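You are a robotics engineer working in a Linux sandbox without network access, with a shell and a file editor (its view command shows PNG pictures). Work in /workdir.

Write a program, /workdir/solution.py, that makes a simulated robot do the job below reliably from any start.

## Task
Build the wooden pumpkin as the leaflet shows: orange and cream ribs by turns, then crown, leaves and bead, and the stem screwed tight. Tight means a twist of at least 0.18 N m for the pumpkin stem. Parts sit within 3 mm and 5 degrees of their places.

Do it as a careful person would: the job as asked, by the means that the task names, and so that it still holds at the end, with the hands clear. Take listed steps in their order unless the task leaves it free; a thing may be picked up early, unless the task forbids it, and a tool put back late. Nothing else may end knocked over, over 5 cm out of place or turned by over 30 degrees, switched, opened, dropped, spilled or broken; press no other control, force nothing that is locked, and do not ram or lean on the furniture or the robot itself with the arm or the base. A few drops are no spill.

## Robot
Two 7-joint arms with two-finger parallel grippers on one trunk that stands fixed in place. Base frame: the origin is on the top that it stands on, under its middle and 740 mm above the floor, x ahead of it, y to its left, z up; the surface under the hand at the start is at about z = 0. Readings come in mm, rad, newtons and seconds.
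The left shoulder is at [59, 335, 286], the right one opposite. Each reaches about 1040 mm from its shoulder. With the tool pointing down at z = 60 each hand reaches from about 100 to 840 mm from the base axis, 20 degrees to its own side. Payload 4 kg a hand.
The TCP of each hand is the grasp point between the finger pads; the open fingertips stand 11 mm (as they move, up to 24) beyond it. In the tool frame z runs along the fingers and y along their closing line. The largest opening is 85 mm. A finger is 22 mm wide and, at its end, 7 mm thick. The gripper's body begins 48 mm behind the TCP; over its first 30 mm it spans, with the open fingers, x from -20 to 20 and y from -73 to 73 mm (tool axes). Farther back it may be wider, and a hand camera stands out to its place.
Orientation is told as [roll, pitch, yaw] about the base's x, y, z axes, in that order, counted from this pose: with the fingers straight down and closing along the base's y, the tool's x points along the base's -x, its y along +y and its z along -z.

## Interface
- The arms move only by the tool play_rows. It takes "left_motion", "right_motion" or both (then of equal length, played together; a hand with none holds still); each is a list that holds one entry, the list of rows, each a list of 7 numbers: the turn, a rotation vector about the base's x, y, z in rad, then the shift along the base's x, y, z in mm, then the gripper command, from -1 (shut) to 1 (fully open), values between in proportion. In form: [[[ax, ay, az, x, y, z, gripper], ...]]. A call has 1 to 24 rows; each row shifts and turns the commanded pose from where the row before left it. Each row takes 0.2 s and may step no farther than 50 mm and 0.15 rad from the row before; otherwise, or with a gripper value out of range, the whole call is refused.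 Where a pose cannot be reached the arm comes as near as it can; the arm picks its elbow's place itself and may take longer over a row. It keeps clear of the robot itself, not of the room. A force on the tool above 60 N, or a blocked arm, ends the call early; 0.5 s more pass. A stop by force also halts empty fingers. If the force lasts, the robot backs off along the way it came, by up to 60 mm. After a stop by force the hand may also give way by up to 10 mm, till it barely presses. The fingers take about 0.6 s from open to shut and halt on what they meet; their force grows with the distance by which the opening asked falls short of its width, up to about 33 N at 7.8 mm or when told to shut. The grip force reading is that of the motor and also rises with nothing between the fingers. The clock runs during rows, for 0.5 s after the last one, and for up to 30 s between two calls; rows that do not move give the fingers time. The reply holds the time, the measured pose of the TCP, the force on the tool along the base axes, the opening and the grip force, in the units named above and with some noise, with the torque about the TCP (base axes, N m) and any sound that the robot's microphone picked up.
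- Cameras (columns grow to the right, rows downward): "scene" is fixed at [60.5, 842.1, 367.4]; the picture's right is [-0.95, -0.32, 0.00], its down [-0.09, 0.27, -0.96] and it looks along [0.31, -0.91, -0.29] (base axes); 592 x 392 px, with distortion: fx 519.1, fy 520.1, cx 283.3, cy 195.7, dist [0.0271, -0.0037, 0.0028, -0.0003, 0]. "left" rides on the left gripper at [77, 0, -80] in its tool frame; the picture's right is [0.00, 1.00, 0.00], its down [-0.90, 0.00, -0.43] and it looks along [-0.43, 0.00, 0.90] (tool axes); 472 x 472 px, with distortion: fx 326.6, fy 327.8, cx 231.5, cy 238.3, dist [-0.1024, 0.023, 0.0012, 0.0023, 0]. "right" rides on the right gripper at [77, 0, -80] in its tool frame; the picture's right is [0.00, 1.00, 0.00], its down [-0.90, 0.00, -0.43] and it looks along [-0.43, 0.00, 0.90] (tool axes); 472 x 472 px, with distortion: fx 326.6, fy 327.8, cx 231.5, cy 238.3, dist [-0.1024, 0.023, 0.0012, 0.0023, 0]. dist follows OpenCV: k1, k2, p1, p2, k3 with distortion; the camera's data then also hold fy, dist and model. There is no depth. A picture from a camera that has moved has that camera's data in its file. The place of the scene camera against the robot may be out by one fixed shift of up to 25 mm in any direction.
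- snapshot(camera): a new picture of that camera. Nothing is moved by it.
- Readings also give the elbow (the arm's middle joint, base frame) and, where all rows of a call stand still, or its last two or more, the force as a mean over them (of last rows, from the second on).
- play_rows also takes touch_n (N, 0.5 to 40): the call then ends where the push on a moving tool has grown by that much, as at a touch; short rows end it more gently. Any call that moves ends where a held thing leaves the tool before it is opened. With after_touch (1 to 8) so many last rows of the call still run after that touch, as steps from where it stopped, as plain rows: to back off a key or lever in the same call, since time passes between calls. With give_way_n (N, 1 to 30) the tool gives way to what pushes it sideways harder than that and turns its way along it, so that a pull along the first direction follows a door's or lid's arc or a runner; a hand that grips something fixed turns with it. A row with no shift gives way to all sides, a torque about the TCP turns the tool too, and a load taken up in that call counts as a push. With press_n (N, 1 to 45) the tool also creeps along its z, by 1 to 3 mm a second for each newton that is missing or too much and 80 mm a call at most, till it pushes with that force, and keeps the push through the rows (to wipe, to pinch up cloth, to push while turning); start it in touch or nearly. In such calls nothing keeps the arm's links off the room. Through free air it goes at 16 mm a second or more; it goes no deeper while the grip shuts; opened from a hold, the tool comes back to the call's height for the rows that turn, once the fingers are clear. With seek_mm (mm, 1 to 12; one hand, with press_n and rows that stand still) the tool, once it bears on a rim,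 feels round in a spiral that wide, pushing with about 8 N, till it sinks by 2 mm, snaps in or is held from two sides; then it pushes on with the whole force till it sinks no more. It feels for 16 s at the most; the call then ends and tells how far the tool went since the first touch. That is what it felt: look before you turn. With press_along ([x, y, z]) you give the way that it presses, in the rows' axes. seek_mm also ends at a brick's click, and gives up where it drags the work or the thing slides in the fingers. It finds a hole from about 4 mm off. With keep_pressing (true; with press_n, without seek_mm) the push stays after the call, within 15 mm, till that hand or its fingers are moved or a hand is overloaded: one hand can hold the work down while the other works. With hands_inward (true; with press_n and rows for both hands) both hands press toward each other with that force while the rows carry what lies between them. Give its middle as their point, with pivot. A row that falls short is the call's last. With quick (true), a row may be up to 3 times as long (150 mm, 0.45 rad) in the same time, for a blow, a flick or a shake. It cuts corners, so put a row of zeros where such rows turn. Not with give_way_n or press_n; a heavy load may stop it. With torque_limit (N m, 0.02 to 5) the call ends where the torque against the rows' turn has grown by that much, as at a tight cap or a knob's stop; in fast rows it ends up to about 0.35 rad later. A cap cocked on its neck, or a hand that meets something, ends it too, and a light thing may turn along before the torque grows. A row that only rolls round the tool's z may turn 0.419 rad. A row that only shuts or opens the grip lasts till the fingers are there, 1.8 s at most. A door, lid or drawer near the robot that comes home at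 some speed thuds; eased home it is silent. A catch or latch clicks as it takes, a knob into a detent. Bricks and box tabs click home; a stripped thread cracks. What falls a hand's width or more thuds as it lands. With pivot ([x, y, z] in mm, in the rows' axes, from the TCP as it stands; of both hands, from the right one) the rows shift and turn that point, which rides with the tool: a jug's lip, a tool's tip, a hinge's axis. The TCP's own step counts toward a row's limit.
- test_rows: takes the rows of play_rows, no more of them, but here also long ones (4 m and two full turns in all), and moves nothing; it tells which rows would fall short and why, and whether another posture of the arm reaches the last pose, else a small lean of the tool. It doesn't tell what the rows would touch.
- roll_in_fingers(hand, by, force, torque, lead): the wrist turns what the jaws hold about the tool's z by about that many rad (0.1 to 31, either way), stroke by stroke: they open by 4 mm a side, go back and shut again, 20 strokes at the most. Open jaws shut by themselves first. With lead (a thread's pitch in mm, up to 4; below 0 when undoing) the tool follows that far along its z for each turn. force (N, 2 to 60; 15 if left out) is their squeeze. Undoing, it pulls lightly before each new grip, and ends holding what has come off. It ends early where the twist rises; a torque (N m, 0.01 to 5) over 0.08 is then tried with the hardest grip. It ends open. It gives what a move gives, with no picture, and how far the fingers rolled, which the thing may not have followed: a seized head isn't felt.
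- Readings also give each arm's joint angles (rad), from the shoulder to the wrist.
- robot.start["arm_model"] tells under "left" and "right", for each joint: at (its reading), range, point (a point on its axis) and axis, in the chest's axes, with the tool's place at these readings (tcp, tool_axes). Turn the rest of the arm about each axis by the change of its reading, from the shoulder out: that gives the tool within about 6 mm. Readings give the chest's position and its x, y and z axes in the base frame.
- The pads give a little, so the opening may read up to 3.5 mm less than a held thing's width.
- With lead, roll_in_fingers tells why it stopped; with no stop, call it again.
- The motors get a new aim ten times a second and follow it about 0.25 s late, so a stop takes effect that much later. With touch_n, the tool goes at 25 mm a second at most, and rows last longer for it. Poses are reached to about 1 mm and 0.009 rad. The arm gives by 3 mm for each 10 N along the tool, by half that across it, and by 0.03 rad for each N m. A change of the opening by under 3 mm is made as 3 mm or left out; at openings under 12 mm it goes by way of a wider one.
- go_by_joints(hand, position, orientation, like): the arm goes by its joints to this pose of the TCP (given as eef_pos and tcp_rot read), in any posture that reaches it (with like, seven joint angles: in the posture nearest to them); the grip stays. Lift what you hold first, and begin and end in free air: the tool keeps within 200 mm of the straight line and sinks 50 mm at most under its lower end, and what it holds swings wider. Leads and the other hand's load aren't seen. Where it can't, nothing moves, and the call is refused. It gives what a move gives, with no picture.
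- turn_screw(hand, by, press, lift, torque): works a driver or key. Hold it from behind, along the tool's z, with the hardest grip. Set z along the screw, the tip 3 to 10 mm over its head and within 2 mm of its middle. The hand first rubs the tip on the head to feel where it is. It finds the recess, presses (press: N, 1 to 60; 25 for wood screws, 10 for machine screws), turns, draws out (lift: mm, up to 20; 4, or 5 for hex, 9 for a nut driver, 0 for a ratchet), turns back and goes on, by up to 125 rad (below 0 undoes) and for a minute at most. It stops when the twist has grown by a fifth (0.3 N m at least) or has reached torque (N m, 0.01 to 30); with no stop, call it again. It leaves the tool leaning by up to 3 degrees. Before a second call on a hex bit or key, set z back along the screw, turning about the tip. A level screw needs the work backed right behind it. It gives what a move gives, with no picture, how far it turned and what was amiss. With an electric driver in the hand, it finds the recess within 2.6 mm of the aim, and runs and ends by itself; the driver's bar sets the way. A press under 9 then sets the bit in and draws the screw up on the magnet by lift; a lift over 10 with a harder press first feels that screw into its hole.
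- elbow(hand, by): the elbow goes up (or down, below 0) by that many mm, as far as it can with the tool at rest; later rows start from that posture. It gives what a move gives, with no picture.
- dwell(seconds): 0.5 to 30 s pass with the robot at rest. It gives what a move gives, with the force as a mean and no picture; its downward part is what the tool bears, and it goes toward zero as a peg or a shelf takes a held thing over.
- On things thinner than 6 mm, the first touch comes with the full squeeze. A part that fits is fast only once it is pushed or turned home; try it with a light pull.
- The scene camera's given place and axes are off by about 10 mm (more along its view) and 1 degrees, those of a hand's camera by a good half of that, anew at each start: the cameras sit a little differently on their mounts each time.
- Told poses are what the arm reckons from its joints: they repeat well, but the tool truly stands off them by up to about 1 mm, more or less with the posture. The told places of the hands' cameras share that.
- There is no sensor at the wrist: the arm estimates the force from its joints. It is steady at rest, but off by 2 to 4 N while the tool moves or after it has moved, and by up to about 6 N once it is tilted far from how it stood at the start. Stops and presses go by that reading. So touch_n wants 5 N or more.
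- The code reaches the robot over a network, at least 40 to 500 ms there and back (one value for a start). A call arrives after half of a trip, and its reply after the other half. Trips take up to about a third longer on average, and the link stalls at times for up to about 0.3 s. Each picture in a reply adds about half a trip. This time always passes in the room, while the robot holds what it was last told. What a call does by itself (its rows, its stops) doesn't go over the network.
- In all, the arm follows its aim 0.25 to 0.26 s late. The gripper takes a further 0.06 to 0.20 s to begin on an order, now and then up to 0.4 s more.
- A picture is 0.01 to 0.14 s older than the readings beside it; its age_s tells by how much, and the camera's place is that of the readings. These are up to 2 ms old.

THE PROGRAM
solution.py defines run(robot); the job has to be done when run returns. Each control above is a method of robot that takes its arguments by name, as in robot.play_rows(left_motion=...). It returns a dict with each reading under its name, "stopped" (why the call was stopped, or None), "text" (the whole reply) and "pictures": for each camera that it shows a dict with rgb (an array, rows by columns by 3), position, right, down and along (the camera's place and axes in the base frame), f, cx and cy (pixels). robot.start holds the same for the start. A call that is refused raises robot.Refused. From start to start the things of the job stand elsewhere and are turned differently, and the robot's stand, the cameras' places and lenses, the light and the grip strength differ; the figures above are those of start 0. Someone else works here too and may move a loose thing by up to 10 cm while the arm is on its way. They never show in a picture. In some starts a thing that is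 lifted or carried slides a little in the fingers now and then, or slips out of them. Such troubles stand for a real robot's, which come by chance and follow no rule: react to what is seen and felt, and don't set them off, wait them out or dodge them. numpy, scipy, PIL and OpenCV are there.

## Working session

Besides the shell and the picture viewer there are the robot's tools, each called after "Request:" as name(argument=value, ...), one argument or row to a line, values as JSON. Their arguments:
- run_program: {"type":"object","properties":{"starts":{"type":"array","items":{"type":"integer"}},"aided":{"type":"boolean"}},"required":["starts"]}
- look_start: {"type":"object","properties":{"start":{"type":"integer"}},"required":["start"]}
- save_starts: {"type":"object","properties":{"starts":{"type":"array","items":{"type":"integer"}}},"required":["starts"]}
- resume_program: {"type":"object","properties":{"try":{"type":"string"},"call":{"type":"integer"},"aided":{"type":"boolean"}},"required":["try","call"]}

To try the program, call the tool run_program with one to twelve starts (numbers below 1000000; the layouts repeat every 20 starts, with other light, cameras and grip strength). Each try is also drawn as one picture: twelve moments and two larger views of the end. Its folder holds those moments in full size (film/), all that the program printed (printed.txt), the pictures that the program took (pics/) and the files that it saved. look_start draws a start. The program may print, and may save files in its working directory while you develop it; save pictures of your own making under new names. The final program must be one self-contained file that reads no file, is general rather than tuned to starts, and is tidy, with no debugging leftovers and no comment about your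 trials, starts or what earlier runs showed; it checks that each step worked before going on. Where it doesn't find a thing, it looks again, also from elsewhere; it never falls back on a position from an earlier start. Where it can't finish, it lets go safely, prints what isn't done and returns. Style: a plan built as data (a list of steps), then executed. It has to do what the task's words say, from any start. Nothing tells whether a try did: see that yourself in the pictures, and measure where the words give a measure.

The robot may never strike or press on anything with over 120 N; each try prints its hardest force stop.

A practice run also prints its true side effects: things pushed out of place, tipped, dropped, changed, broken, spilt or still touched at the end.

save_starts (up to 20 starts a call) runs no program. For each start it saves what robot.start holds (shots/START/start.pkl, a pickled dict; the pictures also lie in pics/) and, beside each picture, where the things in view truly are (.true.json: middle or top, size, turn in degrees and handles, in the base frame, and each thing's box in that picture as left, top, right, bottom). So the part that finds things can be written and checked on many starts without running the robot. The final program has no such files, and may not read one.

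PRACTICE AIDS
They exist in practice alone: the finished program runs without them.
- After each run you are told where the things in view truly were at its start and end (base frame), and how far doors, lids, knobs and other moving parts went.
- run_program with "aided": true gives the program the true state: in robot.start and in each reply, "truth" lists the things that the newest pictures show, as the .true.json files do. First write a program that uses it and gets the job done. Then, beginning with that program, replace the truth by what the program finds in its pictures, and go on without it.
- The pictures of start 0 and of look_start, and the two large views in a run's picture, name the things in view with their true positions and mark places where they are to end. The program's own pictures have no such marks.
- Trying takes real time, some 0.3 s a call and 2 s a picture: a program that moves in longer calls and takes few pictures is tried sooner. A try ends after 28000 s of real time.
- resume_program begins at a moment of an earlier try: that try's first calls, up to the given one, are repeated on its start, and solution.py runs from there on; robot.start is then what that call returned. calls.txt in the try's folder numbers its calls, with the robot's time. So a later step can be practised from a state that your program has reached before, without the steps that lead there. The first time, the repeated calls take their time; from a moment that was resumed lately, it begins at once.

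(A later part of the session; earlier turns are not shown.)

```bash
cd /workdir && wc -l src/*.py && cat src/i_watching.py && cat /tmp/s4.txt; cat dev/s6.py
```

```text
   235 src/a_geometry.py
    96 src/b_kit.py
   168 src/c_vision.py
   139 src/d_finding.py
    67 src/d_finding_loose.py
   212 src/e_arm.py
    79 src/f_grasps.py
   105 src/g_hand.py
   161 src/h_moving.py
   168 src/i_watching.py
   186 src/j_finding_again.py
   209 src/j_handling.py
   334 src/k_fitting.py
   117 src/l_plan.py
  2276 total


# ------------------------------------------------------------------ measuring where things are

def family(shop, thing):
    return [thing, *shop.room.on(thing)]


def in_the_way(shop, thing):
    """Everything else that may hide a thing."""
    held = [(hand.load.shape, hand.load.pose) for hand in shop.hands if hand.load not in (None, thing)]
    held += [(finger_shape(round(hand.width)), hand.pose) for hand in shop.hands if hand.load is thing]
    return shop.room.placed(family(shop, thing)) + shop.room.fixed + held


def fit_on_bench(shop, thing, view, reach=0.0, swing=0.0):
    """Fits a thing that rests on the bench to a picture, first searching that far round its last known pose."""
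    shape, others, pose = shop.room.whole(thing), in_the_way(shop, thing), thing.pose
    if thing.shape in (BASE, RACK):
        pose = level(pose)
        spread = (3, 3, 1, 0.003, 0.003, 0.05) if view.hand.calibrated else (8, 8, 8, 0.02, 0.02, 0.1)
    else:
        spread = (3, 3, 0, 0, 0, 0.1 * (shape not in ROUND))
    if reach:
        poses = nearby_poses(pose, shape.middle, reach, swing * (spread[5] > 0), int(reach / 1.7))
        pose = best_pose(view, shape, poses, others)
    return fit_pose([view], shape, pose, spread, others)


def seen(fit):
    return fit.share > 0.5 and fit.count >= 25


def calibrate(shop, hand):
    """Finds how the hand's camera sits on its mount, from pictures of the base from several sides."""
    base, first, views, matches = shop.base, level(shop.base.pose), [], []

    def errors(guess):
        pose, mounting = first @ flat(*guess[:3]), nudge(guess[3:])
        return np.concatenate([found.weight * misfit(view, pose, found, view.told @ mounting)
                               for view, found in zip(views, matches)] + [guess / [30, 30, 1, 3, 3, 3, 0.005, 0.005, 0.005]])

    hand.grip(85)
    guess, hand.mounting = np.zeros(9), np.eye(4)
    for lean, distance in [((0, 0), 290), ((-20, 0), 250), ((0, 20), 240), ((20, 0), 250), ((0, -20), 290), ((-20, 0), 240)]:
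        view = look_at(shop, carry(base.pose, (0, 0, 60)), distance, leaning(lean, views), [hand], [base])
        fit = fit_on_bench(shop, base, view, 26, SLOT_ANGLE / 2)
        log("   calibrate", hand.side, round(fit.share, 2), fit.count, fit.pose[:3, 3])
        if not seen(fit):
            raise Lost(base)
        pose = fit.pose @ turn(z=SLOT_ANGLE * round(wrap(yaw_of(base.pose) - yaw_of(fit.pose)) / SLOT_ANGLE))
        views.append(view)
        matches.append(match_edges(view, BASE, pose, in_the_way(shop, base), 0))
        for tolerance in (5.0, 0.6):
            result = least_squares(errors, guess, loss="soft_l1", f_scale=tolerance, x_scale="jac")
            guess = result.x
        base.put(first @ flat(*guess[:3]))
        hand.mounting = nudge(guess[3:])
    log("   mounting", guess[3:6], 1000 * guess[6:], np.quantile(np.abs(result.fun), 0.8))
    if np.quantile(np.abs(result.fun), 0.8) > 1.2:
        raise Failed("the pictures of the base do not agree")
    hand.calibrated = True


def measure(shop, thing, view):
    """Takes the pose of a thing on the bench from a close picture."""
    fit = fit_on_bench(shop, thing, view, 8 * (thing.shape not in (BASE, RACK)), 0.15)
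    log("   measure", thing.name, round(fit.share, 2), fit.count, (inv(thing.pose) @ fit.pose)[:3, 3], 1000 * turn_between(thing.pose, fit.pose))
    if not seen(fit):
        raise Lost(thing)
    thing.put(fit.pose)


def sits(shop, thing, view):
    """Whether a part is to be seen in its seat. A leaf may droop and be turned there; its turn is noted."""
    loose, seat, others = thing.shape in LEAVES, thing.seat.pose, in_the_way(shop, thing)
    if loose:
        fit = max((fit_pose([view], thing.shape, seat @ turn(z=yaw) @ turn(y=droop), (1, 1, 3, 0.04, 0.2, 0.1), others, seat)
                   for yaw in (0, -0.15, 0.15, -0.3, 0.3) for droop in (0, 0.14)), key=lambda fit: fit.count)
    else:
        fit = fit_pose([view], thing.shape, seat, (1, 1, 3, 0.03, 0.03, 0.03), others)
    off = inv(seat) @ fit.pose
    log("   sits", thing.name, round(fit.share, 2), fit.count, carry(off, thing.shape.middle) - thing.shape.middle, 1000 * turn_between(np.eye(4), off), true_offset(shop, None, thing.seat.pose, thing))
    if loose:
        thing.put(thing.seat.place @ turn(z=yaw_of(off)), thing.seat.support)
    point = np.zeros(3) if loose else thing.shape.middle
    return fit.share > 0.72 and fit.count >= 20 and abs((carry(off, point) - point)[2]) < 3.5


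def fit_in_hand(shop, hand, view, spread, search=False, swivel=0.0):
    """Fits the hand's load to a picture; the search covers the ways in which it can slide between the pads."""
    thing, pads = hand.load, hand.pose @ shift(z=fingertip(hand.width) - 8)
    pose, others = thing.pose @ turn(z=swivel), in_the_way(shop, thing)
    if search:
        for reach in (24, 5):
            parts = np.linspace(-reach, reach, 17)
            poses = np.array([shift(x, 0, z) @ turn(y=angle) for x, z, angle in itertools.product(parts, parts, parts / 65)])
            pose = best_pose(view, thing.shape, pads @ poses @ inv(pads) @ pose, others, 1 + reach / 12)
    fit = fit_pose([view], thing.shape, pose, spread, others, pads)
    change = inv(pads) @ fit.pose @ inv(thing.pose) @ pads
    log("   hold", thing.name, round(fit.share, 2), fit.count, change[:3, 3], 1000 * turn_between(np.eye(4), change), "width", hand.width, true_offset(shop, hand, fit.pose))
    return fit


def edge_on(hand):
    """Whether the hand holds a rib by its faces, so that its own camera sees only the rib's edge."""
    return hand.load.shape is RIB and abs(hand.load.place[1, 1]) > 0.9


def check_hold(shop, hand, view):
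    """Corrects the load's pose in the fingers from the hand's own picture. Tells whether that was enough.

    Of a rib's edge only the lean and the offset across its plane are trusted; a slide within it is merely noticed.
    """
    thing = hand.load
    if edge_on(hand):
        fit = fit_in_hand(shop, hand, view, (2, 1, 2, 0.003, 0, 0.003))
        enough = fit.share > 0.5 and norm(carry(fit.pose, thing.shape.middle) - thing.middle) < 3.2
        fit = fit_in_hand(shop, hand, view, (0, 1, 0, 0.003, 0, 0.003))
    else:
        fit = fit_in_hand(shop, hand, view, (2, 1, 1, 0.015, 0.04, 0.05))
        if fit.share < 0.75:
            swivels = (0, -0.09, 0.09, -0.18, 0.18) if thing.shape in LEAVES else (0,)
            searched = max((fit_in_hand(shop, hand, view, (3, 1, 3, 0.015, 0.1, 0.1), True, swivel) for swivel in swivels),
                           key=lambda fit: fit.share)
            fit = searched if searched.share > fit.share + 0.08 else fit
        enough = seen(fit)
    if seen(fit):
        thing.put(inv(hand.pose) @ fit.pose, hand)
    return enough


def look_from_side(shop, hand):
    """Measures with the other hand's camera how the load has slid, against the pads in the same picture."""
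    def face_on(cameras):
        facing = np.abs(cameras[:, :3, 2] @ hand.pose[:3, 1])
        return np.where(facing > 0.72, 8 - 8 * facing, np.inf)

    thing, other = hand.load, shop.other(hand)
    view = look_at(shop, thing.middle, 230, face_on, [other])
    hand.wait()
    fit = fit_in_hand(shop, hand, view, (3, 1.5, 3, 0, 0.1, 0), True)
    tool = hand.pose @ shift(y=hand.pose[:3, 1] @ (carry(fit.pose, thing.shape.middle) - thing.middle))
    pads = fit_pose([view], pad_shape(hand.width), tool, (2, 0, 2, 0, 0, 0),
                    [(thing.shape, fit.pose), (knuckle_shape(hand.width), tool)], tool)
    log("   side pads", round(pads.share, 2), pads.count, (inv(hand.pose) @ pads.pose)[:3, 3])
    rest(shop, other)
    if not seen(fit):
        raise NoWay(f"the {thing.name} is not to be seen from the side")
    thing.put(inv(pads.pose if pads.share > 0.5 and pads.count > 15 else tool) @ fit.pose, hand)


def look_over_load(shop, hand):
    """Has the other hand look at the load: where it is, else held up in front of the robot."""
    try:
        look_from_side(shop, hand)
    except NoWay:
        here, poses = hand.aim, np.array([flat(400, 0, radians(yaw), 340) @ DOWN for yaw in range(0, 360, 30)])
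        costs = effort(hand, poses)[0] + 3 * np.abs(poses[:, 1, 0])
        travel(shop, hand, poses[costs.argmin()])
        with suppress(NoWay):
            look_from_side(shop, hand)
        travel(shop, hand, here)


def know_hold(shop, hand, view):
    if not check_hold(shop, hand, view) and hand.load.shape is RIB:
        look_over_load(shop, hand)
('025_start184', 'cream rib 1', 408) None 5.6
   right push 11.2 [49.5 49.5  0. ] [250.18  97.08   7.26] [ 0.05 -0.3  -0.95] 21.1 s
   right push 10.3 [67.61 18.12  0.  ] [280.14  77.45  13.11] [-0.47 -0.   -0.88] 22.1 s
exec(open('/workdir/dev/data.py').read())
import re
# leaf holds: rebuild the state at the first look after each take
for run in sys.argv[1:]:
    ST=pickle.load(open(f'runs/{run}/states.pkl','rb')); S=load(run); C=pickle.load(open(f'runs/{run}/calls.pkl','rb'))
    for l in open(f'runs/{run}/log.txt'):
        if m:=re.match(r'(\w+ leaf) (left|right) cost \S+ to base call (\d+)',l):
            name,side,n=m[1],m[2],int(m[3]); shop,_=state_of(run,n); t=shop.things[name]; h=shop.hands[side=='right']
            g=next((c for c in C if c[0]>n and 24<c[3][side+'_width']<27.5),None)
            if h.load or not g or g[0]>n+14: continue
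            s0=[s for s in S if s['n']<g[0]][-1]; s=next(s for s in S if s['n']>g[0])
            if not 24<s['read'][side+'_width']<27.5: continue
            t.put(truth_poses(s0['truth'])[name]); h.note({**g[3]}); t.put(inv(h.pose)@t.pose,h); h.load=t; h.grasp=t.grasps[0]
            v=view_of(shop,s); out=[]; log=lambda *a:out.append(a); ok=check_hold(shop,h,v)
            print(run[-3:],name,ok,[o[2] for o in out],true_offset(shop,h,t.pose),flush=True)
```

```bash
cd /workdir && cat src/a_geometry.py src/b_kit.py src/c_vision.py
```

```text
"""Builds the wooden pumpkin: ribs by turns, then crown, leaves, bead and the stem screwed tight.

All lengths are in mm, all poses are 4 x 4 matrices in the robot's base frame.
"""
import itertools
from collections import namedtuple
from contextlib import suppress
from copy import copy
from functools import lru_cache, partial

import cv2
import numpy as np
from numpy import radians
from numpy.linalg import inv, norm
from scipy.interpolate import CubicSpline
from scipy.ndimage import gaussian_filter, gaussian_filter1d, map_coordinates
from scipy.optimize import least_squares
from scipy.sparse.csgraph import dijkstra
from scipy.spatial.transform import Rotation


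class Failed(Exception):
    """Something that was tried did not work."""


class NoWay(Failed):
    """There is no way to do something."""


class Lost(Failed):
    """A thing is not where it was thought to be."""

    def __init__(self, thing):
        super().__init__(f"the {thing.name} is not where it was")
        self.thing = thing


# ------------------------------------------------------------------ geometry

def shift(x=0.0, y=0.0, z=0.0):
    pose = np.eye(4)
    pose[:3, 3] = x, y, z
    return pose


def turn(x=0.0, y=0.0, z=0.0):
    """The pose that a rotation vector stands for."""
    pose = np.eye(4)
    pose[:3, :3] = cv2.Rodrigues(np.array([x, y, z], float))[0]
    return pose


def nudge(change):
    """A shift and a rotation vector, six numbers, as a pose."""
    return shift(*change[:3]) @ turn(*change[3:])


def flat(x, y, yaw, z=0.0):
    return shift(x, y, z) @ turn(z=yaw)


def yaw_of(pose):
    return np.arctan2(pose[1, 0], pose[0, 0])


def level(pose):
    """The pose as it would be upright on the bench."""
    return flat(*pose[:2, 3], yaw_of(pose))


def turn_between(start, end):
    """The rotation vector, in base axes, that leads from one pose to the other."""
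    return Rotation.from_matrix(end[:3, :3] @ start[:3, :3].T).as_rotvec()


def apart(first, second):
    """How far two poses differ, a turn counting as the way of a point 100 mm out."""
    return norm((first - second)[:3, 3]) + 100 * norm(first[:3, :3] - second[:3, :3]) / np.sqrt(2)


def carry(pose, points):
    """The points as they lie after a pose, or after each of a stack of poses."""
    points = np.asarray(points, float)
    if pose.ndim == 2:
        return points @ pose[:3, :3].T + pose[:3, 3]
    return points @ pose[:, :3, :3].transpose(0, 2, 1) + pose[:, None, :3, 3]


def unit(vectors):
    return vectors / np.maximum(norm(vectors, axis=-1, keepdims=True), 1e-9)


def wrap(angle):
    return (angle + np.pi) % (2 * np.pi) - np.pi


def circle(radius, corners=48):
    angles = np.arange(corners) * 2 * np.pi / corners
    return radius * np.column_stack([np.cos(angles), np.sin(angles)])


def oblong(x0, x1, y0, y1):
    return np.array([[x0, y0], [x1, y0], [x1, y1], [x0, y1]], float)


def anticlockwise(outline):
    outline = np.asarray(outline, float)
    return outline if cv2.contourArea(outline.astype(np.float32), True) > 0 else outline[::-1]


# Points on edges, each with its direction, the normals of the two faces that meet there,
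# and whether it lies on the rim of a (dark) hole.
Edges = namedtuple("Edges", "point along face other_face rim")


def edge_points(starts, ends, face, other_face, rim=False, spacing=2.5):
    counts = np.maximum(1, np.round(norm(ends - starts, axis=1) / spacing)).astype(int)
    edge = np.repeat(np.arange(len(starts)), counts)
    part = np.concatenate([(np.arange(n) + 0.5) / n for n in counts])[:, None]
    return Edges(starts[edge] + part * (ends - starts)[edge], unit(ends - starts)[edge],
                 face[edge], other_face[edge], np.full(len(edge), rim))


def join_edges(several):
    return Edges(*(np.concatenate(column) for column in zip(*several)))


class Solid:
    """An outline drawn out along z. The levels are heights or pairs of height and scale.

    A plate is known by its top edge alone, as the lower one melts into its shadow.
    """

    def __init__(self, outline, levels, holes=(), frame=np.eye(4), plate=False):
        self.outline, self.plate = anticlockwise(outline), plate
        self.heights, self.scales = np.array([(z, 1.0) if np.isscalar(z) else z for z in levels], float).T
        self.holes = [anticlockwise(hole) for hole in holes]
        self.frame, self.inverse = frame, inv(frame)
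        self.low = np.append(self.outline.min(0), self.heights[0])
        self.high = np.append(self.outline.max(0), self.heights[-1])
        self.cell = max(0.25, (self.high - self.low)[:2].max() / 300)
        self.corner = self.low[:2] - 20 * self.cell
        inside = np.zeros(((self.high - self.low)[1::-1] / self.cell).astype(int) + 41, np.uint8)
        cv2.fillPoly(inside, [np.round((self.outline - self.corner) / self.cell).astype(np.int32)], 1)
        self.field = self.cell * (cv2.distanceTransform(1 - inside, cv2.DIST_L2, 5)
                                  - cv2.distanceTransform(inside, cv2.DIST_L2, 5) + inside)

    def moved(self, pose):
        solid = copy(self)
        solid.frame, solid.inverse = pose @ self.frame, inv(pose @ self.frame)
        return solid

    def distance(self, local):
        """Signed distance of points given in the solid's own frame."""
        z = local[..., 2]
        scale = np.interp(z, self.heights, self.scales)
        cells = (local[..., :2] / scale[..., None] - self.corner) / self.cell
        held = np.clip(cells, 0, np.array(self.field.shape[::-1]) - 1)
        index = np.round(held).astype(int)
        across = scale * (self.field[index[..., 1], index[..., 0]] + self.cell * norm(cells - held, axis=-1))
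        beyond = np.maximum(self.heights[0] - z, z - self.heights[-1])
        return np.where((across > 0) & (beyond > 0), np.hypot(across, beyond), np.maximum(across, beyond))

    def blocks(self, points, eye, margin):
        """Which of the points the solid hides from the eye (both in the solid's own frame)."""
        way = eye - points
        way = np.where(np.abs(way) < 1e-6, 1e-6, way)
        room = max(margin, 0.0)
        first, last = (self.low - room - points) / way, (self.high + room - points) / way
        enter = np.maximum(np.minimum(first, last).max(1), 0)
        leave = np.minimum(np.maximum(first, last).min(1), 1)
        hidden = leave > enter
        steps = enter[hidden, None] + (leave - enter)[hidden, None] * np.linspace(0.02, 0.98, 24)
        rays = points[hidden, None] + steps[..., None] * way[hidden, None]
        hidden[hidden] = self.distance(rays).min(1) < margin
        return hidden

    def rings(self):
        return np.array([np.column_stack([self.outline * scale, np.full(len(self.outline), z)])
                         for z, scale in zip(self.heights, self.scales)])

    @property
    def corners(self):
        return carry(self.frame, self.rings().reshape(-1, 3))

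    def edges(self):
        rings = self.rings()
        ahead = np.roll(rings, -1, axis=1)
        sides = unit(np.cross((ahead - rings)[:-1], rings[1:] - rings[:-1]))
        up = np.broadcast_to([0.0, 0.0, 1.0], rings[0].shape)
        faces = [(-up, -up), (0.01 * sides[0] - up, up)] if self.plate else zip([-up, *sides], [*sides, up])
        found = [edge_points(ring, following, *pair) for ring, following, pair in zip(rings, ahead, faces)]
        found += [edge_points(rings[k], rings[k + 1], sides[k], np.roll(sides[k], 1, axis=0), spacing=1.5)
                  for k in range(len(sides))]
        for hole in self.holes:
            ring = np.column_stack([hole, np.full(len(hole), self.heights[-1])])
            ahead = np.roll(ring, -1, axis=0)
            up = np.broadcast_to([0.0, 0.0, 1.0], ring.shape)
            found.append(edge_points(ring, ahead, up, unit(np.cross(up, ahead - ring)), True, 2.0))
        point, along, face, other_face, rim = join_edges(found)
        axes = self.frame[:3, :3].T
        return Edges(carry(self.frame, point), along @ axes, face @ axes, other_face @ axes, rim)


def block(x0, x1, y0, y1, z0, z1, **more):
    return Solid(oblong(x0, x1, y0, y1), [z0, z1], **more)


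class Shape:
    """A rigid thing made of solids, with a thinned-out set of points on it for clearance checks."""

    def __init__(self, *solids, spacing=8.0):
        self.solids = solids
        self.edges = join_edges([solid.edges() for solid in solids])
        outer = self.edges.point[~self.edges.rim]
        self.points = outer[np.unique(np.round(outer / spacing), axis=0, return_index=True)[1]]
        self.low, self.high = outer.min(0), outer.max(0)
        self.middle = (self.low + self.high) / 2

    def distance(self, pose, points, within=60.0):
        """Distance of the points from the thing at this pose, exact up to the given size."""
        local = carry(inv(pose), points)
        result = norm(np.maximum(0, np.maximum(self.low - local, local - self.high)), axis=-1)
        near = result < within
        if near.any():
            result[near] = np.min([solid.distance(carry(solid.inverse, local[near])) for solid in self.solids], 0)
        return result

    def hides(self, pose, points, eye, margin):
        hidden = np.zeros(len(points), bool)
        for solid in self.solids:
            into = solid.inverse @ inv(pose)
            hidden |= solid.blocks(carry(into, points), carry(into, eye), margin)
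        return hidden


# ------------------------------------------------------------------ the shapes of the kit and of the hand

def curve(knots, count):
    knots = np.array(knots, float)
    run = np.append(0, np.cumsum(norm(np.diff(knots, axis=0), axis=1)))
    return CubicSpline(run, knots)(np.linspace(0, run[-1], count))


def slots(inner, outer, width):
    return [oblong(inner, outer, -width / 2, width / 2) @ turn(z=k * SLOT_ANGLE)[:2, :2].T for k in range(10)]


def leaf(blade):
    """A leaf: a round eye with the hole at the origin, and the blade along x."""
    blade = curve(blade, 22)
    angles = np.linspace(1, -1, 30) * (np.pi - np.arctan2(blade[0, 1], blade[0, 0]))
    eye = norm(blade[0]) * np.column_stack([-np.cos(angles), np.sin(angles)])
    outline = np.vstack([blade[:0:-1], eye, blade[1:-1] * [1, -1]])
    return Shape(Solid(outline, [0, 8], [circle(HOLE, 16)], plate=True), spacing=5)


SLOT_ANGLE = np.pi / 5
HOLE = 4.3
ROD_TOP = 184.0
UPRIGHT = turn(x=np.pi / 2)
FLIPS = (np.eye(4), turn(z=np.pi))
BASE = Shape(Solid(circle(70, 120), [0, 8]), Solid(circle(68, 120), [8, 24], slots(42.7, 57.3, 6.6)),
             Solid(circle(11, 24), [24, 108]),
             Solid(circle(36, 60), [108, 120], slots(18.7, 31.3, 6.6)),
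             Solid(circle(4, 16), [120, ROD_TOP]))

# A rib's frame is that of the base when the rib sits in the slots on the x axis.
RIB_OUTLINE = np.vstack([
    [(40, 24), (43.1, 24), (43.1, 16.7), (44.4, 15.3), (55.8, 15.3), (57.1, 16.7), (57.1, 24)],
    curve([(59.2, 24), (72.8, 32.9), (85.2, 46.5), (93.8, 63.4), (98.1, 85.6), (95.1, 107.8), (84.5, 128.2),
           (69.4, 140.8), (53.3, 143.3), (43.5, 140.8), (36.7, 134)], 50),
    [(16.4, 134), (16.4, 120.2), (19.2, 120.2), (19.2, 114.7), (20.5, 113.4), (29.8, 113.4), (31.1, 114.7), (31.1, 120.2)],
    curve([(47.6, 120.3), (57.6, 121), (67.6, 114.5), (75, 103.1), (78.4, 85.4), (75.1, 65.9), (66.3, 51.3),
           (53.6, 41.7), (40, 39.3)], 40)])
RIB = Shape(Solid(RIB_OUTLINE, [-3, 3], frame=UPRIGHT), spacing=6)
RIB_TABS = np.array([[25.1, 0, 113.4], [50.1, 0, 15.3]])
TAB_LENGTH = 8.7

RACK_SEATS = [shift(0, 42 * k, -9.7) for k in range(-2, 3)]
RACK = Shape(block(3.3, 74.5, -105.3, 105.3, 0, 14), block(3.3, 15, -105.3, 105.3, 14, 97),
             block(3.3, 34.5, -105.3, 105.3, 97, 110), block(29, 51, -127, 127, 0, 4))

CROWN = Shape(Solid(circle(33.1, 72), [0, 12], [circle(HOLE, 16)], plate=True), spacing=5)
LARGE_LEAF = leaf([(7.7, 10.5), (14.2, 15.6), (20.8, 18.7), (28.4, 20), (37.9, 18.9), (47.4, 15), (56.8, 9.2), (66.6, 0)])
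SMALL_LEAF = leaf([(8.4, 10.1), (14.2, 13.4), (22.7, 15.1), (32.2, 13.1), (41.7, 8), (50.5, 0)])
BEAD = Shape(Solid(circle(14, 36), [(0, 0.9), (3.5, 0.975), (7, 1), (10.5, 0.975), (14, 0.9)], [circle(HOLE, 16)]), spacing=5)
STEM = Shape(Solid(circle(16.1, 6), [(0, 1), (24.5, 0.753), (42.2, 0.78), (45.1, 0.65)]), spacing=5)
ROUND, LEAVES = (BASE, CROWN, BEAD), (LARGE_LEAF, SMALL_LEAF)
FLATS = np.pi / 3  # from one face of the stem to the next
STROKE = 2 * FLATS
STEM_SEAT, PITCH = 176.0, 1.0

# The leaflet on its stand: the origin is the middle of its front edge, and x points to its back.
LEAFLET = Shape(Solid([(0, 0), (195, 0), (195, 6), (150, 6), (155, 268), (145, 268)], [-212, 212], frame=UPRIGHT))

TRUNK = Shape(Solid(circle(49, 16), [0, 55]), block(-32, 32, -32, 32, 55, 88), block(-112, 72, -26, 26, 85, 106),
              Solid(circle(18, 12), [0, 700], frame=shift(2, 0, 100) @ turn(y=-0.235)),
              block(-190, 30, -120, 120, 780, 1050))


def fingertip(width):
    """How far the fingertips stand beyond the TCP at this opening."""
    return np.sqrt(57.15 ** 2 - (width / 2 - 5.7) ** 2) - 32.8


def pad_shape(width):
    tip, gap = fingertip(width), width / 2
    outline = [(-11, tip - 38), (11, tip - 38), (11, tip - 3), (8, tip), (-8, tip), (-11, tip - 3)]
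    return Shape(*(Solid(outline, [gap, gap + 7.2], frame=side @ UPRIGHT) for side in FLIPS))


def knuckle_shape(width):
    tip, gap = fingertip(width), width / 2
    outline = [(gap + 1, tip - 42), (gap + 28, tip - 42), (gap + 34, tip - 52), (64 + 0.14 * width, -66 - 0.35 * width),
               (30, -90), (max(1, 0.3 * gap), -60)]
    return Shape(block(-20, 20, -43, 43, -105, -48),
                 *(Solid(outline, [-19, 19], frame=side @ turn(z=np.pi / 2) @ UPRIGHT) for side in FLIPS))


@lru_cache(maxsize=None)
def finger_shape(width):
    tip, gap = fingertip(width), width / 2
    return Shape(*pad_shape(width).solids, *knuckle_shape(width).solids,
                 *(block(-8, 8, gap + 7, gap + 14, tip - 42, tip - 6, frame=side) for side in FLIPS))


@lru_cache(maxsize=None)
def hand_shape(width):
    return Shape(*finger_shape(width).solids, Solid(circle(39, 12), [-200, -105]), block(-57, -30, -19, 19, -125, -86),
                 block(35, 84, -45, 45, -170, -138), block(62, 102, -15, 15, -119, -85), spacing=7)

# ------------------------------------------------------------------ pictures and edge fitting

class View:
    """One picture of a hand's camera. Its pose is the told one, corrected by how the camera sits on its mount."""

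    def __init__(self, picture, hand):
        self.rgb, self.hand = picture["rgb"], hand
        self.told = np.eye(4)
        axes = np.column_stack([picture[name] for name in ("right", "down", "along")])
        self.told[:3, :3] = Rotation.from_matrix(axes).as_matrix()
        self.told[:3, 3] = picture["position"]
        self.focal = np.array([picture["f"], picture.get("fy", picture["f"])])
        self.centre = np.array([picture["cx"], picture["cy"]])
        self.dist = picture.get("dist", np.zeros(5))
        self.size = np.array(self.rgb.shape[1::-1])
        self.fingers = finger_shape(round(hand.width)), hand.pose

    def blurred(self, blur=0.7):
        return cv2.GaussianBlur(np.float32(self.rgb), (0, 0), blur)

    @property
    def pose(self):
        return self.told @ self.hand.mounting

    def pixels(self, points, pose=None):
        """Where points of the base frame show; those out of sight land far outside the picture."""
        pose = self.pose if pose is None else pose
        local = (points - pose[:3, 3]) @ pose[:3, :3]
        depth = np.maximum(local[..., 2], 1e-3)
        x, y = np.clip(local[..., 0] / depth, -1.3, 1.3), np.clip(local[..., 1] / depth, -1.3, 1.3)
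        k1, k2, p1, p2, k3 = self.dist
        r2 = x * x + y * y
        gain = 1 + r2 * (k1 + r2 * (k2 + r2 * k3))
        bent = np.stack([x * gain + 2 * p1 * x * y + p2 * (r2 + 2 * x * x),
                         y * gain + 2 * p2 * x * y + p1 * (r2 + 2 * y * y)], -1)
        return np.where(local[..., 2:] > 1, self.centre + self.focal * bent, -1000.0)

    def shows(self, pixels, border=0.0):
        return ((pixels >= border) & (pixels <= self.size - 1 - border)).all(-1)

    def sample(self, image, pixels):
        """The image's values at an array (rows, columns, 2) of pixel places."""
        return cv2.remap(image, pixels.astype(np.float32), None, cv2.INTER_LINEAR, borderMode=cv2.BORDER_REPLICATE)


def visible_edges(view, shape, pose, others):
    """The shape's outline and hole rims in this view: points (own frame), outward pixel normals, rim flags."""
    edges, eye = shape.edges, view.pose[:3, 3]
    sight = unit(carry(inv(pose), eye) - edges.point)
    facing, other_facing = (sight * edges.face).sum(1), (sight * edges.other_face).sum(1)
    keep = np.where(edges.rim, facing > 0.3, (facing > 0) != (other_facing > 0))
    point, along, face, other_face, rim = (column[keep] for column in edges)
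    placed = carry(pose, point)
    pixels = view.pixels(placed)
    keep = view.shows(pixels, 8) & ~shape.hides(pose, placed, eye, -0.6)
    lifted = placed + 3.0 * unit(eye - placed)
    for other, other_pose in [*others, view.fingers]:
        keep[keep] = ~other.hides(other_pose, lifted[keep], eye, 1.5)
    tangent = view.pixels(carry(pose, point + 0.5 * along)) - pixels
    keep &= norm(tangent, axis=1) > 0.25 * 0.5 * view.focal[0] / norm(eye - placed, axis=1)
    normal = unit(tangent[:, ::-1] * [1, -1])
    outward = np.where(rim[:, None], other_face, unit(face + other_face))
    normal *= np.sign(((view.pixels(carry(pose, point + 0.5 * outward)) - pixels) * normal).sum(1))[:, None]
    return point[keep], normal[keep], rim[keep]


def edge_strength(step, rim):
    """How well a colour step (outside less inside) stands for an edge: holes must be the darker side."""
    light = step.mean(-1)
    return np.where(rim, np.maximum(-light, 0), np.sqrt(0.35 * light ** 2 + ((step - light[..., None]) ** 2).sum(-1)))


def pivoted(pose, middle, yaw):
    """The pose turned about the upright line through one of its points."""
    centre = carry(pose, middle)
    return shift(*centre) @ turn(z=yaw) @ shift(*-centre) @ pose


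def nearby_poses(pose, middle, reach, swing, steps):
    """Poses on the bench within reach of this one and turned by up to swing; the middle one is the pose itself."""
    parts = np.linspace(-1, 1, 2 * steps + 1)
    turns = np.array([pivoted(pose, middle, yaw) for yaw in np.unique(swing * parts)])
    return (np.array([shift(reach * x, reach * y) for x in parts for y in parts])[:, None] @ turns).reshape(-1, 4, 4)


def steps_across(view, image, poses, points, outward):
    """For each pose and each point on the outline, the image's value just outside less that just inside."""
    pixels = view.pixels(carry(poses, points))
    return view.sample(image, pixels + outward) - view.sample(image, pixels - outward)


def best_pose(view, shape, poses, others, blur=1.5):
    """Of poses that lie close together, the one whose outline meets the most edges in the picture."""
    point, normal, rim = visible_edges(view, shape, poses[len(poses) // 2], others)
    if len(point) < 12:
        return poses[len(poses) // 2]
    some, image = slice(None, None, max(1, len(point) // 300)), view.blurred(blur)
    strengths = (edge_strength(steps_across(view, image, batch, point[some], blur * normal[some]), rim[some])
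                 for batch in np.array_split(poses, 1 + len(poses) // 200))
    return poses[np.concatenate([(strength / (strength + 10)).sum(1) for strength in strengths]).argmax()]


Matches = namedtuple("Matches", "point pixel normal weight reach tried")


def match_edges(view, shape, pose, others, within):
    """For each visible edge point, the picture's nearest strong edge within so many mm (or two pixels) across it."""
    point, normal, rim = visible_edges(view, shape, pose, others)
    if not len(point):
        return Matches(point, normal, normal, np.zeros(0), np.zeros(0), 0)
    placed = carry(pose, point)
    pixels = view.pixels(placed)
    reach = np.clip(within * view.focal[0] / norm(placed - view.pose[:3, 3], axis=1), 2, 14)[:, None]
    offsets = np.arange(-reach.max() - 1.5, reach.max() + 1.51, 0.25)
    lines = pixels[:, None] + offsets[:, None] * normal[:, None]
    aside, image = normal[:, None, ::-1] * [0.8, -0.8], view.blurred()
    profile = sum(view.sample(image, lines + k * aside) for k in (-1, 0, 1)) / 3
    strength = edge_strength(4 * gaussian_filter1d(profile, 2.0, axis=1, order=1, mode="nearest"), rim[:, None])
    peaks = (strength >= np.roll(strength, 1, 1)) & (strength > np.roll(strength, -1, 1)) & (np.abs(offsets) <= reach)
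    best = (peaks * strength * np.exp(-0.7 * (offsets / reach) ** 2)).argmax(1).clip(1, len(offsets) - 2)
    rows = np.arange(len(point))
    before, top, after = (strength[rows, best + k] for k in (-1, 0, 1))
    offset = offsets[best] + 0.125 * (before - after) / np.minimum(before - 2 * top + after, -1e-6)
    found = peaks[rows, best] & (top > 2.0)
    weight = top / (top + 5.0)
    return Matches(point[found], (pixels + offset[:, None] * normal)[found], normal[found],
                   weight[found], reach[found, 0], len(point))


def misfit(view, pose, matches, camera=None):
    """Pixel distances between the matched edges and the model at this pose."""
    return ((view.pixels(carry(pose, matches.point), camera) - matches.pixel) * matches.normal).sum(1)


Fit = namedtuple("Fit", "pose share count")


def fit_pose(views, shape, pose, spread, others=(), axes=None, stages=(3.0, 2.0, 1.0, 0.0)):
    """Moves a shape till its edges meet those in the pictures.

    spread gives the expected error along and about the axes (the base's, through the shape's middle,
    unless a frame is given); zero keeps that freedom fixed. The result tells which share of the
    visible edge was found, and at how many points.
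    """
    spread = np.asarray(spread, float)
    free = spread > 0
    axes = shift(*carry(pose, shape.middle)) if axes is None else axes
    start = inv(axes) @ pose

    def posed(amounts):
        change = np.zeros(6)
        change[free] = amounts * spread[free]
        return axes @ nudge(change) @ start

    def errors(amounts):
        moved = posed(amounts)
        return np.concatenate([4.0 * found.weight / found.reach * misfit(view, moved, found) for view, found in matched]
                              + [np.repeat(amounts, 9) / 3])

    amounts = np.zeros(free.sum())
    for within in stages:
        matched = [(view, match_edges(view, shape, posed(amounts), others, within)) for view in views]
        if free.any():
            amounts = least_squares(errors, amounts, loss="cauchy", max_nfev=25).x
    pose = posed(amounts)
    close = sum(int((np.abs(misfit(view, pose, found)) < 1.2).sum()) for view, found in matched)
    return Fit(pose, close / max(1, sum(found.tried for _, found in matched)), close)
```

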